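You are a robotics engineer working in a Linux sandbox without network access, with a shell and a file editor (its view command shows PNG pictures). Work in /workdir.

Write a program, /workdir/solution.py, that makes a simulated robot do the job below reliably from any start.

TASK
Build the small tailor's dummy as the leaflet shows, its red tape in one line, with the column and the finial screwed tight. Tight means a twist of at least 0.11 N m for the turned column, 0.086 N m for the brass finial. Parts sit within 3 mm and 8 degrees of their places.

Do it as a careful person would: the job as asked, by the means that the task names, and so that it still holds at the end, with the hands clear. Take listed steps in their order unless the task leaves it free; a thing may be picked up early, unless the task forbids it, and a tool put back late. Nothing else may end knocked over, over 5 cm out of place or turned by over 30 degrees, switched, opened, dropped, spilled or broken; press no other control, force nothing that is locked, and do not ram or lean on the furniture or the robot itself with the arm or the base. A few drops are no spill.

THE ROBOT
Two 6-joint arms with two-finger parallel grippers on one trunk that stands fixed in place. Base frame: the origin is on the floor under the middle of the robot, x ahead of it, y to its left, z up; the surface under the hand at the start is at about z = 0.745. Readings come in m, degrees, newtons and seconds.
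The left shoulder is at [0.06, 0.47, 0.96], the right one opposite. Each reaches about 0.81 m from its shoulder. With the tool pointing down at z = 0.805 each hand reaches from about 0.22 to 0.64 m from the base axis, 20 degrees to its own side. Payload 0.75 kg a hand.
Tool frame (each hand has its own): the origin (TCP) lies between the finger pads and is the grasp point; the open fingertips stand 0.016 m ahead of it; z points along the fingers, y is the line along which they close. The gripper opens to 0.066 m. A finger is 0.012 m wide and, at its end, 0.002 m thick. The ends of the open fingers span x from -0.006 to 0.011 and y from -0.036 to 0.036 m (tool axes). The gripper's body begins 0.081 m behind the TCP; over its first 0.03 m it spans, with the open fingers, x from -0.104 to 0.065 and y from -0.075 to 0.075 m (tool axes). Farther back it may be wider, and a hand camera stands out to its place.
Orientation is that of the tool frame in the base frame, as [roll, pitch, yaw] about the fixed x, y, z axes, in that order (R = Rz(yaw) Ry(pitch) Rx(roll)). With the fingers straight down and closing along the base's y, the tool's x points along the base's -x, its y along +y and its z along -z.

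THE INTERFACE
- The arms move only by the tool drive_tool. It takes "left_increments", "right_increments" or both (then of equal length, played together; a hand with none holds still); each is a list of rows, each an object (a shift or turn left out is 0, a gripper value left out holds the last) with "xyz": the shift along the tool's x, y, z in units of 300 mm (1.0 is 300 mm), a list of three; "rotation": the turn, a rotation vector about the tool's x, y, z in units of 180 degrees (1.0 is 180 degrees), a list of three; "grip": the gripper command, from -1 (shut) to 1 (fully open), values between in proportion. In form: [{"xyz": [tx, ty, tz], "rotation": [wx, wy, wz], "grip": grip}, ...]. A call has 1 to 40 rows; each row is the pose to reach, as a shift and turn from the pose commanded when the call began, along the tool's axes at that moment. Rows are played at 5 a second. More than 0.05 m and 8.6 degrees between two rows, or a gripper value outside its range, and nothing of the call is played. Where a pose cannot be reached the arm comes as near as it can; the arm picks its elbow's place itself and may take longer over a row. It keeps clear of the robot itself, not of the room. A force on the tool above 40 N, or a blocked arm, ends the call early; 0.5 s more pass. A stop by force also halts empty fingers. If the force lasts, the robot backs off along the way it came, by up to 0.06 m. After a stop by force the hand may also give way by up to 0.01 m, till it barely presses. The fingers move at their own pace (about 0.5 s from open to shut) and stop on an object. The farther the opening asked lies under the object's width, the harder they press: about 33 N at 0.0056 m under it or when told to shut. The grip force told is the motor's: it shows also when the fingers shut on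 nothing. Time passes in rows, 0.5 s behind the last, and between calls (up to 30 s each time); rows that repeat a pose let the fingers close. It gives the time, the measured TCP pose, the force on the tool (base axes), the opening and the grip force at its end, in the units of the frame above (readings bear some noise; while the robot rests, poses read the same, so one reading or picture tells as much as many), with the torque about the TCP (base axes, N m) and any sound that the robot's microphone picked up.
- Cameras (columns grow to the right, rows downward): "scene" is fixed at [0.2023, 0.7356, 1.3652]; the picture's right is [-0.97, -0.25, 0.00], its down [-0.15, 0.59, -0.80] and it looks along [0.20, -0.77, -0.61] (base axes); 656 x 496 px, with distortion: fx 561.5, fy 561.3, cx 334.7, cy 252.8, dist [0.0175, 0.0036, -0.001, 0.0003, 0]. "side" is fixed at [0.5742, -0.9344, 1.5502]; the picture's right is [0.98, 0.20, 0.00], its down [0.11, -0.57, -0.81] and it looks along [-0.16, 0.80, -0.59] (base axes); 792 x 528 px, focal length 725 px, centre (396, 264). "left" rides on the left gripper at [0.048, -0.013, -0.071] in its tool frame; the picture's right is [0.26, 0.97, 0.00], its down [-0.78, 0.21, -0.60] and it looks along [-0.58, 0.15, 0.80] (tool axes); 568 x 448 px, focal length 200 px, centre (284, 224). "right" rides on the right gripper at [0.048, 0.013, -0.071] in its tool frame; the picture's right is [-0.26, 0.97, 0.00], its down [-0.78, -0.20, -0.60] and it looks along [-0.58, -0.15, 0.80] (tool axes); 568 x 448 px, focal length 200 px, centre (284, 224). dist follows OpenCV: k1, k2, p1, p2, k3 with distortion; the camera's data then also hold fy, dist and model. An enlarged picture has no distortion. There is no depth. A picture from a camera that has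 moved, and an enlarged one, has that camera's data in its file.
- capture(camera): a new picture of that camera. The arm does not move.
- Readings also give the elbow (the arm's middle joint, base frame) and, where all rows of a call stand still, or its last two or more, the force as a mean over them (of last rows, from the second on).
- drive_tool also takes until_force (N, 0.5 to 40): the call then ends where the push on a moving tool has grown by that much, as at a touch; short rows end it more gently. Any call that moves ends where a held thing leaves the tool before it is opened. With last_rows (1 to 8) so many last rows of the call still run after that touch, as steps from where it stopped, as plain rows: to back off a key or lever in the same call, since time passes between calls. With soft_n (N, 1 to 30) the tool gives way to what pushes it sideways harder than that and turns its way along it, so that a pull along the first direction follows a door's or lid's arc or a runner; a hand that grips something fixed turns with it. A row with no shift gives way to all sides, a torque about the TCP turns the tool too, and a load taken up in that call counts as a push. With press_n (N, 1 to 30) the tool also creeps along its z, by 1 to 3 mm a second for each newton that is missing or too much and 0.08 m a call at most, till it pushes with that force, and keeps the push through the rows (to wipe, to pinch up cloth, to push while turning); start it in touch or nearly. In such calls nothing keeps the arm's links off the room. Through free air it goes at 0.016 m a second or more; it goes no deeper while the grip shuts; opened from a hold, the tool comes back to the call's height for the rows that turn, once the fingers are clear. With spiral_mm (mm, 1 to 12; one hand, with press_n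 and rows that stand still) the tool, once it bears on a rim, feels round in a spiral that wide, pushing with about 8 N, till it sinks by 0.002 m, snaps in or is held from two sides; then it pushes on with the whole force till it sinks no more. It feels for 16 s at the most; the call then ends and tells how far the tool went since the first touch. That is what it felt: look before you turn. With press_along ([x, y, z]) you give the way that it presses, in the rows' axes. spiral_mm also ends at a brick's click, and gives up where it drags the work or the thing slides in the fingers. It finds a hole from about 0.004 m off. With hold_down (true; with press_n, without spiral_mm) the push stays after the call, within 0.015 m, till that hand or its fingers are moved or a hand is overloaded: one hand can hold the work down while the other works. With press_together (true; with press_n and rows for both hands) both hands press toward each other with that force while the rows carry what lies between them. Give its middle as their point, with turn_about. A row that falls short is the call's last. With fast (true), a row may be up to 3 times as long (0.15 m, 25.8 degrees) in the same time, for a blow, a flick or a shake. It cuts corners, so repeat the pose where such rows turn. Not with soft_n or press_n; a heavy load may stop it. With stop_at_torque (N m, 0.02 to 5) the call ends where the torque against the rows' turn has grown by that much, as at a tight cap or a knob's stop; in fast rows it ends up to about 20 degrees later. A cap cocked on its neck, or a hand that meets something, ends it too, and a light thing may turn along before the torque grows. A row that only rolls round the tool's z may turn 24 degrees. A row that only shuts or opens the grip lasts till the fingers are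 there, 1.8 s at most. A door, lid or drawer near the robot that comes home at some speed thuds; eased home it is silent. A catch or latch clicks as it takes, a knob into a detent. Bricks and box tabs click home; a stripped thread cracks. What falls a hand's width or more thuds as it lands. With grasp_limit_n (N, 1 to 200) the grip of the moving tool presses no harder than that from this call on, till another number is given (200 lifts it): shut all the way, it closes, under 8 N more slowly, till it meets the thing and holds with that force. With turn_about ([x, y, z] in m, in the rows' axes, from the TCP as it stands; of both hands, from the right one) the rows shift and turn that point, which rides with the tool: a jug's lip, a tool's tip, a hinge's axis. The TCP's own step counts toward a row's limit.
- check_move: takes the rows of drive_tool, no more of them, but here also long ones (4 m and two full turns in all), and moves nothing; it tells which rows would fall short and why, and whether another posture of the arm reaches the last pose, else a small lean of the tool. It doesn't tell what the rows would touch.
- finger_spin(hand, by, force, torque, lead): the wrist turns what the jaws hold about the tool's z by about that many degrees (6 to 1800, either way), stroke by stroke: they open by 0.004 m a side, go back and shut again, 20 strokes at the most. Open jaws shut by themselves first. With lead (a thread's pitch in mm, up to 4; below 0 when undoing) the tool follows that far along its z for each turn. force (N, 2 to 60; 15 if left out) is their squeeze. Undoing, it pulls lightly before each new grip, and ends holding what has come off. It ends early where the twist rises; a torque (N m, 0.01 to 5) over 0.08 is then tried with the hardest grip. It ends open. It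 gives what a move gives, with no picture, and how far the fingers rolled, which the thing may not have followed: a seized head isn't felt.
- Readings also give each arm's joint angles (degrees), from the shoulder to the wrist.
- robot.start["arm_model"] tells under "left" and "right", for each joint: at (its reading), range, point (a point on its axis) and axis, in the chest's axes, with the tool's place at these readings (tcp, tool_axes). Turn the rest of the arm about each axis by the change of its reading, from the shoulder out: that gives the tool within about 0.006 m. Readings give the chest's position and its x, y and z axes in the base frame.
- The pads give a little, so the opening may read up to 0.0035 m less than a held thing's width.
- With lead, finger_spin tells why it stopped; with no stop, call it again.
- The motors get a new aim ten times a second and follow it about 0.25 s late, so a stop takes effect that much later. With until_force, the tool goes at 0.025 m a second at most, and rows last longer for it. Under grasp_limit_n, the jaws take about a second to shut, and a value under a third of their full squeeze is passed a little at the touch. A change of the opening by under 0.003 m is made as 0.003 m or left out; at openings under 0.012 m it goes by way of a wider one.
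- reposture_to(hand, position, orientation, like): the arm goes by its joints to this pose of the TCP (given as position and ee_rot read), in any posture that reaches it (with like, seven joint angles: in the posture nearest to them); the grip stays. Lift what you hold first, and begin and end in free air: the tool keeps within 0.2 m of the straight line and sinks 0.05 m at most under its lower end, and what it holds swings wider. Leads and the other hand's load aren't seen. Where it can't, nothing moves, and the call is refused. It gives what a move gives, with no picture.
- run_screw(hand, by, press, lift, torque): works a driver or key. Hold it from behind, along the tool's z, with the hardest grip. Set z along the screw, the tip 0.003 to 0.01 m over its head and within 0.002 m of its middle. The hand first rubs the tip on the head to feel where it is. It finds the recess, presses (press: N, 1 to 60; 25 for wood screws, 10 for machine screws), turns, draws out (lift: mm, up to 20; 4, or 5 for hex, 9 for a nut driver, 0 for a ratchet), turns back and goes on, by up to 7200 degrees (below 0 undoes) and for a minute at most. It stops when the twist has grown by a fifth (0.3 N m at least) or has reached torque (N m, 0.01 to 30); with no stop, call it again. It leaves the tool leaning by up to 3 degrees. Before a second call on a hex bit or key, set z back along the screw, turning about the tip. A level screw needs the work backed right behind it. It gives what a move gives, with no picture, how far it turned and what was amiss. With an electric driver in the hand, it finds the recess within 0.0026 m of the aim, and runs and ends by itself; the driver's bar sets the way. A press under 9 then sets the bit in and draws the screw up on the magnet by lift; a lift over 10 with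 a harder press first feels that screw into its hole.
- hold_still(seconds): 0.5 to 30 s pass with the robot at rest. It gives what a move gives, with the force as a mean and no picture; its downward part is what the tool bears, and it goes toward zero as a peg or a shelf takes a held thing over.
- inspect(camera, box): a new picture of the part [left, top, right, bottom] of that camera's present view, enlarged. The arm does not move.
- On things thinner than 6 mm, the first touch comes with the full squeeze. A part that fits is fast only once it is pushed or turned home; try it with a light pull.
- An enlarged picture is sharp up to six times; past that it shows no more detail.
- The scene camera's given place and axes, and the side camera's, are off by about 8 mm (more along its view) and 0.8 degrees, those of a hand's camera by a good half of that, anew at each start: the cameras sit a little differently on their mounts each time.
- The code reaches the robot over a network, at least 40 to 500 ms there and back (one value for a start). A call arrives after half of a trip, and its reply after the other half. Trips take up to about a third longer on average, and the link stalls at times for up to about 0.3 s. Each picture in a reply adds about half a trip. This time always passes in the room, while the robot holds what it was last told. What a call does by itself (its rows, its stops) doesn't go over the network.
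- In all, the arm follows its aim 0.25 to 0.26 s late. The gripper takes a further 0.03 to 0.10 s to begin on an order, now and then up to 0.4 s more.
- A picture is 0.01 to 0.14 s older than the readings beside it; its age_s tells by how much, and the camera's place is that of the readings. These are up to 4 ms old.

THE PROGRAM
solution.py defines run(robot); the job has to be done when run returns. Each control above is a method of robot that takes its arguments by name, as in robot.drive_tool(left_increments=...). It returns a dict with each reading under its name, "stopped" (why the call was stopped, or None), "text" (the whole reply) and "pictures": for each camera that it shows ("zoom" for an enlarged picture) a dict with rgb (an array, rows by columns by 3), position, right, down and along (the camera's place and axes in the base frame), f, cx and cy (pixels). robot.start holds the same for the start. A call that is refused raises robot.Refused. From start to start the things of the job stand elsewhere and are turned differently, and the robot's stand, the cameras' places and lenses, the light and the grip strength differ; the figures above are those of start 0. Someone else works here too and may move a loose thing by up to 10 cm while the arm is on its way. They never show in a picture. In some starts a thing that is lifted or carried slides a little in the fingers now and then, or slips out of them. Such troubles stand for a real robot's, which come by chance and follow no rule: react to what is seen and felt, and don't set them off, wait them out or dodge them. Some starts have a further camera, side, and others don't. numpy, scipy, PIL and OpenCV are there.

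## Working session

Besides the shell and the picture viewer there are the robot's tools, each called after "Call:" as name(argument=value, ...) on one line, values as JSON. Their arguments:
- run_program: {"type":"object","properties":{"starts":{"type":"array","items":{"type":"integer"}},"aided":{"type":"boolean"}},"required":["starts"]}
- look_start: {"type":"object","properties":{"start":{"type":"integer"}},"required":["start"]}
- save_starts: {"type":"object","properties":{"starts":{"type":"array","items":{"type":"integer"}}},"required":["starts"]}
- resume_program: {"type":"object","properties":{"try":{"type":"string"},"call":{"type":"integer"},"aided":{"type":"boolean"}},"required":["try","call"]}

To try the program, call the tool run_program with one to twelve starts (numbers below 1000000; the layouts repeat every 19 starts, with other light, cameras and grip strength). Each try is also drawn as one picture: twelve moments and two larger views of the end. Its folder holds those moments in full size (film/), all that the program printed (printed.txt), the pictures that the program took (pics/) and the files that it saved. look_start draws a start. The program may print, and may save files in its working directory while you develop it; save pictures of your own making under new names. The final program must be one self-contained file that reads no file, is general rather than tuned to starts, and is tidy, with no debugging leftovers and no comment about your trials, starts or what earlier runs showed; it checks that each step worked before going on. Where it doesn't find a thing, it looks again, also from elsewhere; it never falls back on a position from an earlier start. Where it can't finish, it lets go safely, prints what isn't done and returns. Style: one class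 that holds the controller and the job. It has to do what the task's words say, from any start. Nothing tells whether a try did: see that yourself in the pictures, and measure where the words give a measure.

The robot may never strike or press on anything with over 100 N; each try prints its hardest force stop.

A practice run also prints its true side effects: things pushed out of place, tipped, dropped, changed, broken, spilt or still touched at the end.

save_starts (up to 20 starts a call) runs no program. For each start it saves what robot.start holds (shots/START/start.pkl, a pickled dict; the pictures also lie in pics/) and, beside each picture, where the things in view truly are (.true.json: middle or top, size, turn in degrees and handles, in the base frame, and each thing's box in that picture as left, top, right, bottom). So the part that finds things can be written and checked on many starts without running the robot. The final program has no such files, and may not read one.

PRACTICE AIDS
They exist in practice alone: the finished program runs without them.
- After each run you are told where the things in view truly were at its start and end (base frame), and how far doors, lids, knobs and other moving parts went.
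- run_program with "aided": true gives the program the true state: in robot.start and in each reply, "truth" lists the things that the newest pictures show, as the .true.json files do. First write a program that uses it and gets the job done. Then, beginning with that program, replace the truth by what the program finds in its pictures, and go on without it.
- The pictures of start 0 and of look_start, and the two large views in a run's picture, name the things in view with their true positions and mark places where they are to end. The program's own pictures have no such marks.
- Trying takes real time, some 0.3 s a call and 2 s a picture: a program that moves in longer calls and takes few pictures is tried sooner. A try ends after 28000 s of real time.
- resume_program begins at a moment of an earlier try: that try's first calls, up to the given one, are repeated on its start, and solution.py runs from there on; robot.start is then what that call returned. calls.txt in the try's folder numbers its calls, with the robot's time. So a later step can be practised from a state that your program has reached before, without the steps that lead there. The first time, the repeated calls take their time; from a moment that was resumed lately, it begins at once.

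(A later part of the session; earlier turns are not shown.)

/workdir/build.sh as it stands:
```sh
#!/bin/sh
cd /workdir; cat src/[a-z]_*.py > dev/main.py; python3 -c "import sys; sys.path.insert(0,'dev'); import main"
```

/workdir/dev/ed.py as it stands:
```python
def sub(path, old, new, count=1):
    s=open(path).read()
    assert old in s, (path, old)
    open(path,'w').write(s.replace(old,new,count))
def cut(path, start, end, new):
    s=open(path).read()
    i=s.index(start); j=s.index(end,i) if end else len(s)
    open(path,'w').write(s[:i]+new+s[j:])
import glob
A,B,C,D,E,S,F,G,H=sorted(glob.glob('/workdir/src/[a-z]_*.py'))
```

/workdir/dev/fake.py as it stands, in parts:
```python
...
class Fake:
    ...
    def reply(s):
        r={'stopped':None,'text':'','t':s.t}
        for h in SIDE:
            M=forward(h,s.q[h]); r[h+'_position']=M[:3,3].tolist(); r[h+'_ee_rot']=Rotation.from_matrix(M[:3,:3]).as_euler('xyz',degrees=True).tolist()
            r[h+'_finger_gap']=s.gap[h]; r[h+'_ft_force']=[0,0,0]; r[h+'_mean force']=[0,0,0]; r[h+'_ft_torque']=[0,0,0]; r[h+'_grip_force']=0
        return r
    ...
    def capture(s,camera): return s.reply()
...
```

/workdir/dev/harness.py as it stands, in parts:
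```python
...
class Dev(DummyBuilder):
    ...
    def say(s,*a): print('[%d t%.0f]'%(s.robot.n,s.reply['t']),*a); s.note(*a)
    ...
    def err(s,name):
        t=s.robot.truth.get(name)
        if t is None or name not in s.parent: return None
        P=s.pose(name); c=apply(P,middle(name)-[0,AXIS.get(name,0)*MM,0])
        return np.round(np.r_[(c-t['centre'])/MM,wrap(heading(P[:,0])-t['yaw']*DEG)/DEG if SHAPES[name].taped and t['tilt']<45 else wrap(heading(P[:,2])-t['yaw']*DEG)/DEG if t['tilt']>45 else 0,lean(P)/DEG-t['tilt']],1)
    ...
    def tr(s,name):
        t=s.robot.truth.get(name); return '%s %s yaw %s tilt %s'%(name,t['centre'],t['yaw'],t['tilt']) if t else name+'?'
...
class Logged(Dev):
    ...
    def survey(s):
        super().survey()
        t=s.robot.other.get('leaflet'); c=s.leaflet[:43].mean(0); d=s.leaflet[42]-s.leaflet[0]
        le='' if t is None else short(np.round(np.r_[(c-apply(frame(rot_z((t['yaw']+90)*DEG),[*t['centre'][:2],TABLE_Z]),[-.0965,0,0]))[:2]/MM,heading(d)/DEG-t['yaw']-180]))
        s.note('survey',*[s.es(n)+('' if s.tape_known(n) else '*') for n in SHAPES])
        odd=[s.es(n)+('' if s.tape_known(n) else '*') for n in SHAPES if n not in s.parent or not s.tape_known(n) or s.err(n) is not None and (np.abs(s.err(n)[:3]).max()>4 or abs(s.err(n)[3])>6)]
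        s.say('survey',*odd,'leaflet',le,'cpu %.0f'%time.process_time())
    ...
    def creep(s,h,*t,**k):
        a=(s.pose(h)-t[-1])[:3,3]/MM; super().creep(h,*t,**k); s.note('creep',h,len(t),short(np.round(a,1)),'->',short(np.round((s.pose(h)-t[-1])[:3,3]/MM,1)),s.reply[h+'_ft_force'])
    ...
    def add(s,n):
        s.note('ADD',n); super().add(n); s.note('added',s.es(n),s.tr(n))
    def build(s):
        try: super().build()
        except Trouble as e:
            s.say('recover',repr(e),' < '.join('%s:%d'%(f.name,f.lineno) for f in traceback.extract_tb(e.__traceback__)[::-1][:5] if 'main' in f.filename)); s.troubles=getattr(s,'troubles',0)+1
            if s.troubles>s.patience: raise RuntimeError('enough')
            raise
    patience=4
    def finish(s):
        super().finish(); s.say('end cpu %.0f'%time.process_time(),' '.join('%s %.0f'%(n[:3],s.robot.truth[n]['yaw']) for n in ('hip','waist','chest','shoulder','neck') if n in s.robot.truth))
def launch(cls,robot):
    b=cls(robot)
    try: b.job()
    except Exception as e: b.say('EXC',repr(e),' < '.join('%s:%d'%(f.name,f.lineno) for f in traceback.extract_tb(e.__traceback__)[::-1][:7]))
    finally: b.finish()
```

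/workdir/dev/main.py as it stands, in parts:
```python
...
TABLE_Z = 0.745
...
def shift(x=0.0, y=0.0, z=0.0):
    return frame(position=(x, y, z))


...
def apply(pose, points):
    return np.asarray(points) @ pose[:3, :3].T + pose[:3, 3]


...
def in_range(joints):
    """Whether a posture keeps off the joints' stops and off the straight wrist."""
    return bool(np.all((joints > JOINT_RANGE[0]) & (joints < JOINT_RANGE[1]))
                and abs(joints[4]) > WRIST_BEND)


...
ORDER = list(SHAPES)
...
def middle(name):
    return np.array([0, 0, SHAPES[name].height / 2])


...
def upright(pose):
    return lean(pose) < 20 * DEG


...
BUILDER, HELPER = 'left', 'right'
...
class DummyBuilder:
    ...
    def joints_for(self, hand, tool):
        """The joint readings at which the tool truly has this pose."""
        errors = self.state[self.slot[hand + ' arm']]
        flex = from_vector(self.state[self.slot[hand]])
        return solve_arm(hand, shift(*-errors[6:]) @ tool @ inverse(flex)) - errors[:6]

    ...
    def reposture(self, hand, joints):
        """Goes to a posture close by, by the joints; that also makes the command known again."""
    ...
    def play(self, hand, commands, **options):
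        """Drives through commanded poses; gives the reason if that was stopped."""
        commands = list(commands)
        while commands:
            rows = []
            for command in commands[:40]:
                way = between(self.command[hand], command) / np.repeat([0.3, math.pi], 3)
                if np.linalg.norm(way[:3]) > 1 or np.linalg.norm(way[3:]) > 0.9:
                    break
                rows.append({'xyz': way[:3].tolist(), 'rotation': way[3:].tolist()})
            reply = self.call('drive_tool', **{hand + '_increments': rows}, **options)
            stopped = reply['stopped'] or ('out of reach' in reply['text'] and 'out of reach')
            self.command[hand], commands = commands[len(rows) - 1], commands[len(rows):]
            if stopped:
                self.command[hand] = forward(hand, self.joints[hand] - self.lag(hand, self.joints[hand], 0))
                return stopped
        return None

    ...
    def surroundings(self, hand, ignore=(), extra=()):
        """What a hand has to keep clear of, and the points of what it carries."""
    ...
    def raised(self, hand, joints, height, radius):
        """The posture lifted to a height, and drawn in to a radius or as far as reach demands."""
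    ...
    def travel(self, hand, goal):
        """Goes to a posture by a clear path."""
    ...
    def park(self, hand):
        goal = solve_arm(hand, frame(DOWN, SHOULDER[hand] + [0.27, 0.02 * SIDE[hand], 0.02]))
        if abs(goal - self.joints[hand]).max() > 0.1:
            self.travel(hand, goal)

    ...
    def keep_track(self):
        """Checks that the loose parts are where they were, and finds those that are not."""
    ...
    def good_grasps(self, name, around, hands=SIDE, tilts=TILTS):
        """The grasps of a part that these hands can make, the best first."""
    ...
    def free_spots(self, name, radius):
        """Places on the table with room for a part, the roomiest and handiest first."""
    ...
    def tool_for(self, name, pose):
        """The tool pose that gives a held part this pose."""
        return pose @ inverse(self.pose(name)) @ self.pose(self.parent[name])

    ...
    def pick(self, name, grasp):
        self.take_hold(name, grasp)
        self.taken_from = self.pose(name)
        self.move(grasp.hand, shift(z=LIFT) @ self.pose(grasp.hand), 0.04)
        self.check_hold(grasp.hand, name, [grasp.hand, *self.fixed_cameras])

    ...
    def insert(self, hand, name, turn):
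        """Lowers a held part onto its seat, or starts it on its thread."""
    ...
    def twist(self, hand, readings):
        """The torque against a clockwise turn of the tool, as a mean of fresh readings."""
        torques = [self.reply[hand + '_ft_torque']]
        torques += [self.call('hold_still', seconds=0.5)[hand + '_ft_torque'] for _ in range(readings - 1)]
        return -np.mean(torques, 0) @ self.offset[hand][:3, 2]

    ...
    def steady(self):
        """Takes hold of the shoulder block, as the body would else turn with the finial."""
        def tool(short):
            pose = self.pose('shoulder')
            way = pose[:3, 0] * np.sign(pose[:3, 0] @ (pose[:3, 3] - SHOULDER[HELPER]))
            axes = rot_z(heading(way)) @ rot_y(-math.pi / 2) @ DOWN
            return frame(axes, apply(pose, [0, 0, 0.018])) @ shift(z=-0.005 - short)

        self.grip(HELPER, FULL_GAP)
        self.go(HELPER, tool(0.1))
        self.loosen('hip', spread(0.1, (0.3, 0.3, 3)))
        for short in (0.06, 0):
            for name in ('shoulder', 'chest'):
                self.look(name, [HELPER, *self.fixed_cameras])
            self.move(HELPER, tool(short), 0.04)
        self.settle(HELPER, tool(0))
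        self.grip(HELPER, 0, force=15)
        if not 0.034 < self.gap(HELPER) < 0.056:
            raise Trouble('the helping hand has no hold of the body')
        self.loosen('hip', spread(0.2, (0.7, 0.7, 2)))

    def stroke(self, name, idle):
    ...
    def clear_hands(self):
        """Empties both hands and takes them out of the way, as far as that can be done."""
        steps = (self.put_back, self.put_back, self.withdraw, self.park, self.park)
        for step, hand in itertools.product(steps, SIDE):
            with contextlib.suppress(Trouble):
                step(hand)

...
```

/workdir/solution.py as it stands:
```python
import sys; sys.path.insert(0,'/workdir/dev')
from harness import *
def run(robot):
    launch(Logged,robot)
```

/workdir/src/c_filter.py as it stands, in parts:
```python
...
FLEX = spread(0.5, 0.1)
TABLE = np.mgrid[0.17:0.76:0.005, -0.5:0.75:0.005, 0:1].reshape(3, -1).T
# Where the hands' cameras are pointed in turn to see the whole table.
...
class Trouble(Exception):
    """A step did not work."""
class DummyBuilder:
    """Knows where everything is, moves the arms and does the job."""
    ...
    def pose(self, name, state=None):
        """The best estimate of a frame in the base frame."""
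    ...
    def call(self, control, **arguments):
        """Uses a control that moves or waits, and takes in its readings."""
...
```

View /workdir/v/a.png

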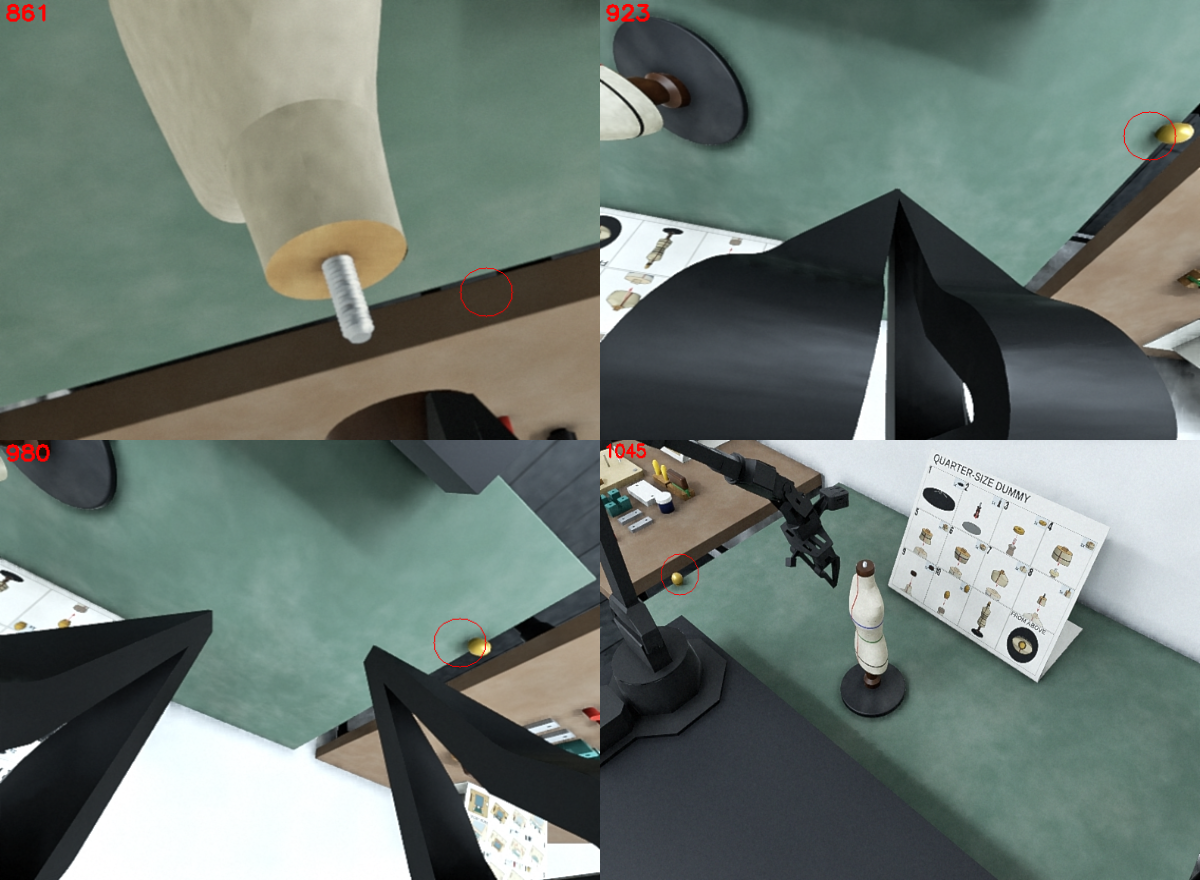

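```bash
cd /workdir; python3 - <<'E'
import sys; sys.path.insert(0,'dev')
from ed import *
sub(C,"TABLE = np.mgrid[0.17:0.76:0.005, -0.5:0.75:0.005, 0:1]","TABLE = np.mgrid[0.16:0.8:0.005, -0.53:0.86:0.005, 0:1]")
sub(H,"""            raise Trouble('the helping hand has no hold of the body')
""","""            raise Trouble('the helping hand has no hold of the body')
        self.creep(HELPER, shift(z=-0.002) @ self.pose(HELPER))
""")
sub('dev/harness.py','patience=4','patience=12')
E
./build.sh
cat > dev/sol_drop.py <<'E'
import sys; sys.path.insert(0,'/workdir/dev')
from harness import *
class Drop(Logged):
    def job(s):
        rng=np.random.default_rng(int(abs(s.reply['left_position'][0])*1e4))
        s.survey(); s.site=s.pose('foot')[:2,3]
        for name in list(rng.permutation(ORDER[1:]))+list(rng.permutation(ORDER[1:])):
            try:
                if name not in s.parent: continue
                good=s.good_grasps(name,s.surroundings(BUILDER,ignore=[name]))
                if not good: s.say('no grasp',s.tr(name)); continue
                g=good[0]; h=g.hand; was=upright(s.pose(name)); s.pick(name,g)
                spots=s.free_spots(name,0.06) or s.free_spots(name,0.03)
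                height=rng.choice([.06,.12,.2,.28]); P=s.pose(name).copy(); P[:3,3]=spots[0]+[0,0,height]
                goal=s.joints_for(h,s.tool_for(name,P))
                if not in_range(goal): goal=s.raised(h,s.joints[h],s.pose(h)[2,3]+height,1)
                s.travel(h,goal)
                a=rng.uniform(0,6.28); v=np.array([math.cos(a),math.sin(a),0])*.02; R=s.command[h][:3,:3]; p0=apply(s.pose(name),middle(name))
                rows=[{'xyz':(R.T@v*(k+1)/.3).tolist(),'grip':-1 if k<1 else min(1,2*(g.width+.012)/.066-1)} for k in range(5)]
                s.call('drive_tool',**{h+'_increments':rows}); s.forget(name); s.reposture(h,s.joints[h]); s.call('hold_still',seconds=4); s.park(h)
                for c in s.fixed_cameras: s.robot.capture(camera=c)
                t=s.robot.truth[name]; fresh=s.robot.n-s.robot.age[name]<2
                s.keep_track()
                s.say('DROP',name,'up' if was else 'lying','h %.2f'%(p0[2]-TABLE_Z),'moved %.2f'%math.dist(p0[:2]+2.5*v[:2],t['centre'][:2]),t['centre'],'tilt',t['tilt'],'' if fresh else 'STALE','found' if name in s.parent else 'MISSING',s.err(name))
            except Trouble as e:
                s.say('trouble',name,e); s.clear_hands(); s.keep_track()
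    def forget(s,n): DummyBuilder.forget(s,n)
def run(robot): launch(Drop,robot)
E
cp dev/sol_drop.py solution.py
```

```text
(no output)
```

Call:
run_program(starts=[0,3,9,12], aided=true)

```text
start 0: the program ran to its end; ended at 1180 s after 934 calls; force stops 0; side effects: df chest was dropped, not set down; df waist was dropped, not set down; df collar was dropped, not set down; df shoulders was dropped, not set down; df finial was dropped, not set down; df hips was dropped, not set down; picture: runs/033_start0/film.png
truly, at the start (base frame, m): dummy foot middle [0.315, 0.116, 0.76], turned -161.0 degrees; brass collar middle [0.348, -0.06, 0.75], turned -157.0 degrees; hip block middle [0.524, 0.104, 0.772], turned 91.0 degrees; waist block middle [0.582, 0.282, 0.77], turned 42.0 degrees; chest block middle [0.441, -0.068, 0.768], turned -179.0 degrees; shoulder block middle [0.437, 0.257, 0.771], turned -163.0 degrees; neck block middle [0.587, -0.198, 0.764], turned 20.0 degrees; neck disc middle [0.331, 0.334, 0.75], turned 170.0 degrees; turned column middle [0.331, -0.236, 0.761], turned 11.0 degrees; brass finial middle [0.448, 0.018, 0.759], turned -146.0 degrees
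truly, at the end (base frame, m): dummy foot middle [0.315, 0.116, 0.76], turned -161.0 degrees; brass collar middle [0.242, -0.054, 0.75], turned -158.0 degrees; hip block middle [0.472, 0.166, 0.772], turned 97.0 degrees; waist block middle [0.547, 0.336, 0.77], turned 45.0 degrees; chest block middle [0.436, -0.034, 0.768], turned 164.0 degrees; shoulder block middle [0.379, 0.283, 0.771], turned -160.0 degrees; neck block middle [0.54, -0.226, 0.764], turned 21.0 degrees; neck disc middle [0.488, 0.465, 0.75], turned 170.0 degrees; turned column middle [0.274, 0.032, 0.761], turned -80.0 degrees; brass finial middle [0.399, 0.396, 0.757], turned 125.0 degrees; new rubber middle [0.394, -0.84, 0.765], turned -90.0 degrees; wooden rest middle [0.394, -0.84, 0.753], turned -90.0 degrees; clamp bar middle [0.49, -0.84, 0.751], turned -87.0 degrees
[88 t110] survey leaflet (-3,-6,-0) cpu 29
[119 t154] DROP disc up h 0.28 moved 0.04 [0.367, 0.372, 0.75] tilt 0  found [ 1.5 -0.7 -0.3  0.   0. ]
[158 t195] DROP shoulder up h 0.23 moved 0.03 [0.41, 0.266, 0.771] tilt 0  found [ 0.4 -0.5  0.5  0.   0. ]
[187 t253] DROP column lying h 0.06 moved 0.04 [0.306, -0.026, 0.761] tilt 93  found [ 0.6 -0.9 -0.3 83.6 -0.9]
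[224 t301] DROP chest up h 0.11 moved 0.05 [0.438, -0.071, 0.768] tilt 0  found [ 1.1 -1.1  0.5 -0.3  0. ]
[265 t359] DROP hip up h 0.15 moved 0.04 [0.474, 0.149, 0.772] tilt 0  found [ 1.1 -1.2  0.5  0.3  0. ]
[305 t415] DROP waist up h 0.14 moved 0.05 [0.529, 0.356, 0.77] tilt 0  found [ 1.2 -1.1  0.  -0.3  0. ]
[363 t475] DROP collar up h 0.16 moved 0.02 [0.348, -0.02, 0.75] tilt 0  found [ 1.1 -1.1 -0.   0.   0. ]
[417 t535] DROP neck up h 0.25 moved 0.04 [0.581, -0.205, 0.764] tilt 0  found [ 0.5 -1.8 -0.  -0.1  0. ]
[494 t603] DROP finial up h 0.29 moved 0.09 [0.39, 0.417, 0.757] tilt 90  found [  1.6  -1.   -0.  -90.4  -0.2]
[549 t682] DROP neck up h 0.33 moved 0.03 [0.54, -0.226, 0.764] tilt 0  found [ 0.9 -1.9 -0.   0.4  0. ]
[603 t746] DROP disc up h 0.28 moved 0.03 [0.488, 0.465, 0.75] tilt 0  found [ 1.4 -0.9 -0.3  0.   0. ]
[653 t812] DROP collar up h 0.13 moved 0.04 [0.242, -0.054, 0.75] tilt 0  found [ 1.3 -1.2  0.   0.   0. ]
[701 t871] DROP waist up h 0.22 moved 0.04 [0.547, 0.336, 0.77] tilt 0  found [ 1.7 -1.5  0.   0.3  0. ]
[769 t929] DROP finial lying h 0.20 moved 0.04 [0.399, 0.396, 0.757] tilt 90  found [  1.3  -1.7  -0.1 -89.3  -0.7]
[824 t1010] DROP hip up h 0.09 moved 0.05 [0.472, 0.166, 0.772] tilt 0  found [ 0.9 -1.9  0.5 -0.   0. ]
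[876 t1083] DROP chest up h 0.25 moved 0.06 [0.436, -0.034, 0.768] tilt 0  found [ 1.3 -1.5  0.5 -0.2  0. ]
[934 t1148] DROP shoulder up h 0.09 moved 0.04 [0.379, 0.283, 0.771] tilt 0  found [ 1.2 -1.1  0.5 -0.1  0. ]
[934 t1148] end cpu 204 hip 97 wai 45 che 164 sho -160 nec 21

start 3: the program ran to its end; ended at 942 s after 803 calls; force stops 0; side effects: df chest was dropped, not set down; df collar was dropped, not set down; df waist was dropped, not set down; df shoulders was dropped, not set down; df finial was dropped, not set down; df hips was dropped, not set down; picture: runs/033_start3/film.png
truly, at the start (base frame, m): dummy foot middle [0.306, 0.234, 0.76], turned 102.0 degrees; brass collar middle [0.51, 0.273, 0.75], turned -149.0 degrees; hip block middle [0.556, 0.145, 0.772], turned 2.0 degrees; waist block middle [0.501, 0.402, 0.77], turned 151.0 degrees; chest block middle [0.344, -0.105, 0.768], turned -87.0 degrees; shoulder block middle [0.516, 0.553, 0.771], turned -69.0 degrees; neck block middle [0.541, -0.017, 0.764], turned 177.0 degrees; neck disc middle [0.366, 0.108, 0.75], turned 4.0 degrees; turned column middle [0.473, 0.043, 0.761], turned 18.0 degrees; brass finial middle [0.414, 0.482, 0.759], turned 141.0 degrees; leaflet middle [0.732, 0.202, 0.878], turned -86.0 degrees
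truly, at the end (base frame, m): dummy foot middle [0.306, 0.234, 0.76], turned 102.0 degrees; brass collar middle [0.446, 0.268, 0.75], turned -52.0 degrees; hip block middle [0.34, 0.503, 0.772], turned 3.0 degrees; waist block middle [0.512, 0.367, 0.77], turned 147.0 degrees; chest block middle [0.323, -0.094, 0.768], turned -91.0 degrees; shoulder block middle [0.548, 0.55, 0.771], turned -80.0 degrees; neck block middle [0.231, 0.019, 0.764], turned 178.0 degrees; neck disc middle [0.35, 0.097, 0.75], turned 10.0 degrees; turned column middle [0.403, 0.401, 0.761], turned -51.0 degrees; brass finial middle [0.409, 0.51, 0.757], turned 72.0 degrees; new rubber middle [0.394, -0.74, 0.765], turned -90.0 degrees; wooden rest middle [0.394, -0.74, 0.753], turned -90.0 degrees
[117 t118] survey foot(8.4,-2.5,-0.1,0,0.1) column(6.8,-3.5,-0.3,-0.1,-0.7) collar(9.1,-4,0,0,0.1) hip(7.9,-4,0.5,-0.4,0) waist(9.9,-3.4,-0,-0.3,0) chest(5.9,-2.8,0.5,-0.1,0)* shoulder(11,-4.4,0.5,-0.1,0) neck(6.7,-4.6,-0,0.9,0)* disc(7.1,-3.3,-0.3,0,0) finial(10.2,-3.7,0.5,0,0) leaflet (9,-5,-1) cpu 39
[151 t156] DROP finial up h 0.13 moved 0.02 [0.385, 0.512, 0.759] tilt 0  found [10.4 -3.1  0.5  0.   0. ]
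[182 t198] DROP neck up h 0.14 moved 0.04 [0.27, 0.005, 0.764] tilt 0  found [ 6.2 -2.6  0.  35.3  0. ]
[226 t241] DROP column lying h 0.12 moved 0.04 [0.414, 0.43, 0.761] tilt 93  found [  9.4  -4.1  -0.1 -86.1  -0.9]
[260 t294] DROP hip up h 0.31 moved 0.03 [0.487, 0.134, 0.772] tilt 0  found [ 6.9 -4.5  0.5 -0.9  0. ]
[304 t340] DROP collar up h 0.28 moved 0.04 [0.517, 0.253, 0.75] tilt 180  found [   7.9   -4.4    0.    75.2 -180. ]
[333 t379] DROP disc up h 0.12 moved 0.04 [0.389, 0.068, 0.75] tilt 0  found [ 6.6 -4.1 -0.3  0.   0. ]
[362 t414] DROP waist up h 0.15 moved 0.04 [0.539, 0.348, 0.77] tilt 0  found [ 9.5 -4.4 -0.  -0.2  0. ]
[390 t453] DROP chest up h 0.25 moved 0.02 [0.327, -0.102, 0.768] tilt 0  found [ 4.8 -2.5  0.5 -0.8  0. ]
[420 t490] DROP shoulder up h 0.15 moved 0.05 [0.531, 0.547, 0.771] tilt 0  found [10.3 -4.5  0.5 -0.7  0. ]
[454 t533] DROP collar up h 0.29 moved 0.07 [0.446, 0.268, 0.75] tilt 0  found [ 8.5 -3.6  0.   0.   0. ]
[485 t573] DROP disc up h 0.13 moved 0.02 [0.35, 0.097, 0.75] tilt 0  found [ 6.3 -3.2 -0.3  0.   0. ]
[517 t610] DROP column lying h 0.06 moved 0.04 [0.403, 0.401, 0.761] tilt 93  found [ 8.9 -3.8 -0.2 81.8 -0.5]
[577 t645] DROP finial up h 0.07 moved 0.08 [0.37, 0.504, 0.757] tilt 119  found [  9.3  -4.    0.7  59.3 -32. ]
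[606 t691] DROP waist up h 0.14 moved 0.03 [0.512, 0.367, 0.77] tilt 0  found [ 8.8 -4.3 -0.  -0.2  0. ]
[667 t732] DROP hip up h 0.34 moved 0.37 [0.329, 0.494, 0.946] tilt 2  MISSING None
[725 t803] DROP chest up h 0.11 moved 0.03 [0.323, -0.094, 0.768] tilt 0  found [ 4.7 -3.5  0.5 -0.8  0. ]
[769 t881] DROP shoulder up h 0.15 moved 0.03 [0.548, 0.55, 0.771] tilt 0  found [10.5 -5.1  0.5 -0.8  0. ]
[803 t939] DROP neck up h 0.08 moved 0.03 [0.231, 0.019, 0.764] tilt 0  found [ 5.3 -1.7  0.  40.   0. ]
[803 t939] end cpu 147 hip 3 wai 147 che -91 sho -80 nec 178

start 9: the program ran to its end; ended at 1265 s after 1521 calls; force stops 0; side effects: df waist was dropped, not set down; df chest was dropped, not set down; df collar was dropped, not set down; df finial was dropped, not set down; df hips was dropped, not set down; df shoulders was dropped, not set down; picture: runs/033_start9/film.png
truly, at the start (base frame, m): dummy foot middle [0.386, 0.219, 0.76], turned -81.0 degrees; brass collar middle [0.292, 0.401, 0.75], turned 96.0 degrees; hip block middle [0.387, -0.113, 0.772], turned 115.0 degrees; waist block middle [0.542, 0.546, 0.77], turned -22.0 degrees; chest block middle [0.491, 0.041, 0.768], turned -120.0 degrees; shoulder block middle [0.398, 0.375, 0.771], turned -37.0 degrees; neck block middle [0.532, 0.153, 0.764], turned 89.0 degrees; neck disc middle [0.491, 0.375, 0.75], turned 43.0 degrees; turned column middle [0.229, 0.208, 0.761], turned -137.0 degrees; brass finial middle [0.491, 0.307, 0.759], turned 83.0 degrees; leaflet middle [0.692, 0.239, 0.878], turned -92.0 degrees
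truly, at the end (base frame, m): dummy foot middle [0.386, 0.219, 0.76], turned -81.0 degrees; brass collar middle [0.397, 0.602, 0.75], turned 102.0 degrees; hip block middle [0.304, -0.001, 0.772], turned 116.0 degrees; waist block middle [0.532, 0.545, 0.77], turned -23.0 degrees; chest block middle [0.395, -0.05, 0.768], turned 160.0 degrees; shoulder block middle [0.461, 0.37, 0.771], turned -39.0 degrees; neck block middle [0.356, 0.061, 0.764], turned 88.0 degrees; neck disc middle [0.435, 0.495, 0.75], turned 40.0 degrees; turned column middle [0.219, 0.101, 0.761], turned -60.0 degrees; brass finial middle [0.334, 0.559, 0.757], turned 65.0 degrees; new rubber middle [0.344, -0.74, 0.765], turned -90.0 degrees; wooden rest middle [0.344, -0.74, 0.753], turned -90.0 degrees; clamp bar middle [0.44, -0.74, 0.751], turned -87.0 degrees
[91 t87] survey neck(-3.1,-1.4,-0,-8.2,0)* leaflet (-6,-2,1) cpu 34
[150 t120] DROP finial up h 0.22 moved 0.08 [0.334, 0.559, 0.757] tilt 90  MISSING None
[210 t155] DROP disc up h 0.21 moved 0.01 [0.371, 0.48, 0.75] tilt 0  found [-2.4 -0.5 -0.3  0.   0. ]
[282 t190] DROP shoulder up h 0.23 moved 0.05 [0.426, 0.379, 0.771] tilt 0  found [-2.5 -0.8  0.5  0.4  0. ]
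[349 t247] DROP waist up h 0.08 moved 0.03 [0.551, 0.537, 0.77] tilt 0  found [-2.6 -0.9  0.  -0.4  0. ]
[440 t291] DROP chest up h 0.22 moved 0.08 [0.396, -0.05, 0.768] tilt 157  MISSING None
[535 t359] DROP column lying h 0.12 moved 0.03 [0.225, 0.077, 0.761] tilt 93  found [ -2.6   0.3  -0.  -81.8  -0.5]
[635 t437] DROP neck up h 0.22 moved 0.05 [0.352, 0.062, 0.764] tilt 0  found [-2.5 -0.9 -0.  -2.2  0. ]
[726 t514] DROP hip up h 0.15 moved 0.06 [0.257, -0.035, 0.772] tilt 0  found [-3.5 -0.9  0.5 -0.3  0. ]
[815 t597] DROP collar up h 0.12 moved 0.04 [0.38, 0.607, 0.75] tilt 0  found [-2.3 -1.3 -0.   0.   0. ]
[901 t672] DROP disc up h 0.06 moved 0.05 [0.435, 0.495, 0.75] tilt 0  found [-1.7 -0.7 -0.3  0.   0. ]
[983 t750] DROP waist up h 0.30 moved 0.03 [0.532, 0.545, 0.77] tilt 0  found [-2.2 -1.4  0.   0.5  0. ]
[1070 t822] DROP column lying h 0.20 moved 0.04 [0.219, 0.101, 0.761] tilt 93  found [ -2.5   0.3  -0.1 -78.7  -0.5]
[1176 t895] DROP neck up h 0.08 moved 0.05 [0.356, 0.061, 0.764] tilt 0  MISSING None
[1296 t992] DROP hip up h 0.15 moved 0.03 [0.304, -0.001, 0.772] tilt 0  found [-2.9 -0.5  0.5 -0.5  0. ]
[1406 t1094] DROP collar up h 0.21 moved 0.02 [0.397, 0.602, 0.75] tilt 0  found [-1.9 -0.7 -0.   0.   0. ]
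[1521 t1190] DROP shoulder up h 0.15 moved 0.04 [0.461, 0.37, 0.771] tilt 0  found [-2.2 -0.3  0.5 -0.5  0. ]
[1521 t1190] end cpu 611 hip 116 wai -23 che 160 sho -39 nec 88

start 12: the program ran to its end; ended at 1107 s after 1245 calls; force stops 0; side effects: df finial was dropped, not set down; df chest was dropped, not set down; df shoulders was dropped, not set down; picture: runs/033_start12/film.png
truly, at the start (base frame, m): dummy foot middle [0.319, 0.247, 0.76], turned -106.0 degrees; brass collar middle [0.495, 0.303, 0.75], turned 95.0 degrees; hip block middle [0.456, -0.157, 0.772], turned -112.0 degrees; waist block middle [0.378, 0.522, 0.77], turned -73.0 degrees; chest block middle [0.331, -0.056, 0.768], turned 51.0 degrees; shoulder block middle [0.522, 0.443, 0.771], turned 24.0 degrees; neck block middle [0.353, 0.046, 0.764], turned -107.0 degrees; neck disc middle [0.473, 0.165, 0.75], turned -118.0 degrees; turned column middle [0.473, 0.071, 0.761], turned 117.0 degrees; brass finial middle [0.585, 0.213, 0.759], turned 63.0 degrees
truly, at the end (base frame, m): dummy foot middle [0.319, 0.247, 0.76], turned -106.0 degrees; brass collar middle [0.4, 0.398, 0.75], turned 105.0 degrees; hip block middle [0.245, 0.048, 0.772], turned -112.0 degrees; waist block middle [0.415, 0.538, 0.77], turned -77.0 degrees; chest block middle [0.369, -0.022, 0.768], turned 41.0 degrees; shoulder block middle [0.543, 0.445, 0.771], turned 27.0 degrees; neck block middle [0.335, 0.038, 0.759], turned -138.0 degrees; neck disc middle [0.413, 0.056, 0.75], turned 73.0 degrees; turned column middle [0.62, 0.302, 0.761], turned -142.0 degrees; brass finial middle [0.522, 0.253, 0.759], turned 62.0 degrees; new rubber middle [0.394, -0.74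, 0.765], turned -90.0 degrees; wooden rest middle [0.394, -0.74, 0.753], turned -90.0 degrees; clamp bar middle [0.49, -0.74, 0.751], turned -87.0 degrees
[90 t78] survey leaflet (-3,-3,2) cpu 29
[121 t111] DROP waist up h 0.08 moved 0.02 [0.422, 0.53, 0.77] tilt 0  found [-1.6  2.2 -0.   0.5  0. ]
[180 t154] DROP neck up h 0.22 moved 0.01 [0.335, 0.038, 0.759] tilt 94  MISSING None
[237 t212] DROP disc up h 0.07 moved 0.04 [0.375, 0.091, 0.75] tilt 180  found [  -0.8    1.9   -0.2 -106.7 -180. ]
[295 t264] DROP column lying h 0.20 moved 0.07 [0.464, 0.232, 0.761] tilt 93  found [-0.8  2.  -0.4 82.7 -0.6]
[365 t317] DROP hip up h 0.15 moved 0.04 [0.251, 0.059, 0.772] tilt 0  MISSING None
[449 t384] DROP collar up h 0.07 moved 0.04 [0.386, 0.402, 0.75] tilt 0  found [-1.4  1.2  0.   0.   0. ]
[521 t447] DROP shoulder up h 0.31 moved 0.04 [0.541, 0.444, 0.771] tilt 0  found [-1.6  2.4  0.5 -0.3  0. ]
[535 t500] trouble finial the left arm was stopped: stopped in row 6 (left hand): the held thing left the tool; the commanded pose is now the measured one
[642 t559] DROP chest up h 0.22 moved 0.06 [0.369, -0.022, 0.768] tilt 0  MISSING None
[714 t614] DROP shoulder up h 0.15 moved 0.04 [0.543, 0.445, 0.771] tilt 0  found [-1.   2.7  0.5  0.2  0. ]
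[732 t656] trouble waist the left arm was stopped: stopped in row 4 (left hand): the held thing left the tool; the commanded pose is now the measured one
[866 t726] DROP hip up h 0.09 moved 0.05 [0.245, 0.048, 0.772] tilt 0  MISSING None
[964 t819] DROP column lying h 0.20 moved 0.21 [0.62, 0.302, 0.761] tilt 93  found [ -0.8   1.8  -0.4 -89.1  -0.4]
[1059 t907] DROP disc up h 0.12 moved 0.04 [0.413, 0.056, 0.75] tilt 0  found [-0.1  2.3 -0.3  0.   0. ]
[1161 t990] DROP finial up h 0.22 moved 0.04 [0.522, 0.253, 0.759] tilt 0  found [-1.1  2.8  0.5  0.   0. ]
[1179 t1056] trouble collar the left arm was stopped: stopped in row 7 (left hand): the held thing left the tool; the commanded pose is now the measured one
[1245 t1059] end cpu 523 hip -112 wai -77 che 41 sho 27 nec -138
```

```bash
cd /workdir; python3 - <<'E'
import cv2,numpy as np
ims=[cv2.imread(f'runs/033_start{n}/film.png')[600:] for n in (3,9,12)]
cv2.imwrite('v/a.png',np.vstack(ims))
E
tail -3 runs/033_start12/calls.txt | cut -c1-200; grep -n 'neck' runs/033_start12/log.txt | sed -n 12,40p | cut -c1-150
```

```text
1243 1106.6 s inspect
1244 1106.7 s inspect
1245 1106.8 s inspect
81:[88 t78]      fit 65 right neck n 31 share 0.61 sur 0.2 neck(0.1,2,-0,2.7,0)
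82:[90 t78] survey foot(-0.8,1.7,-0.1,0,0) column(0,2.1,-0.1,-0,-0.2) collar(-0.3,2,0,0,0) hip(-0.1,2.4,0.5,0.2,0) waist(-1.5,2.1,-0,-0.1,0) chest(-0.
103:[121 t111] take left 0 neck(0,2.1,-0,2.7,0) neck [0.353, 0.046, 0.764] yaw -107.0 tilt 0
104:[126 t122]      fit 80 left neck n 111 share 0.82 sur 0.4 neck(0,2.1,-0,2.7,0)
105:[127 t122]      fit 81 scene neck n 81 share 0.84 sur 0.2 neck(-0,1.9,-0,2.6,0.1)
106:[128 t122]      fit 82 side neck n 51 share 0.86 sur 0.2 neck(0.1,2.2,-0,2.7,0.1)
107:[130 t125]      fit 83 left neck n 118 share 0.87 sur 0.4 neck(0,2.2,-0,2.6,0)
108:[131 t125]      fit 84 scene neck n 75 share 0.79 sur 0.2 neck(0.1,2.2,-0,2.2,0.1)
109:[132 t125]      fit 85 side neck n 26 share 0.58 sur 0.3 neck(0.1,2.2,-0,2.5,0.1)
110:[139 t135] held gap 27.0 neck(-1,2.2,-0,2.5,0.1) neck [0.354, 0.046, 0.764] yaw -107.0 tilt 0
111:[141 t136]      fit 86 left neck n 80 share 0.82 sur 1.0 neck(-1,3.2,0.1,2.5,0.3)
112:[142 t136]      fit 87 scene neck n 52 share 0.85 sur 0.1 neck(-0.2,2.3,0.2,2.1,0.6)
113:[143 t136]      fit 88 side neck n 11 share 0.30 sur 0.2 neck(-0.1,2.4,0.2,2.5,0.5)
114:[143 t136] check_hold neck(-0.9,2.1,-0.5,2.4,0.3) -> neck(-0.1,2.4,0.2,2.5,0.5) moved (0.5,1,0.2,0.2,0.3,0) gap 27.0
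116:[168 t154]      fit 89 side neck n 8 share 0.25 sur 0.1 neck(190,377,-0.1,123,-1)
117:[168 t154]      fit 90 side neck n 8 share 0.25 sur 0.1 neck(190,377,-0.1,123,-1)
118:[180 t154] DROP neck up h 0.22 moved 0.01 [0.335, 0.038, 0.759] tilt 94  MISSING None
131:[215 t212]      fit 100 scene neck None neck(75,527,-0.1,-12,-1)
135:[225 t212]      fit 103 side neck n 8 share 0.25 sur 0.1 neck(190,377,-0.1,123,-1)
136:[225 t212]      fit 104 side neck n 8 share 0.25 sur 0.1 neck(190,377,-0.1,123,-1)
152:[274 t264]      fit 115 scene neck n 7 share 0.11 sur 0.1 neck(80,537,-0.1,-147,-1)
153:[274 t264]      fit 116 scene neck n 7 share 0.11 sur 0.1 neck(80,537,-0.1,-147,-1)
157:[285 t264]      fit 119 side neck n 8 share 0.25 sur 0.1 neck(190,377,-0.1,123,-1)
158:[285 t264]      fit 120 side neck n 8 share 0.25 sur 0.1 neck(190,377,-0.1,123,-1)
177:[330 t317]      fit 134 scene neck n 9 share 0.16 sur 0.0 neck(-70,22,5,138,-94)
178:[330 t317]      fit 135 scene neck n 9 share 0.16 sur 0.0 neck(-70,22,5,138,-94)
179:[331 t317]      fit 136 scene neck n 16 share 0.23 sur 0.0 neck(-75,47,5,138,-94)
180:[331 t317]      fit 137 scene neck n 16 share 0.23 sur 0.0 neck(-75,47,5,138,-94)
181:[332 t317]      fit 138 scene neck n 14 share 0.24 sur 0.1 neck(-100,7,5,138,-94)
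```

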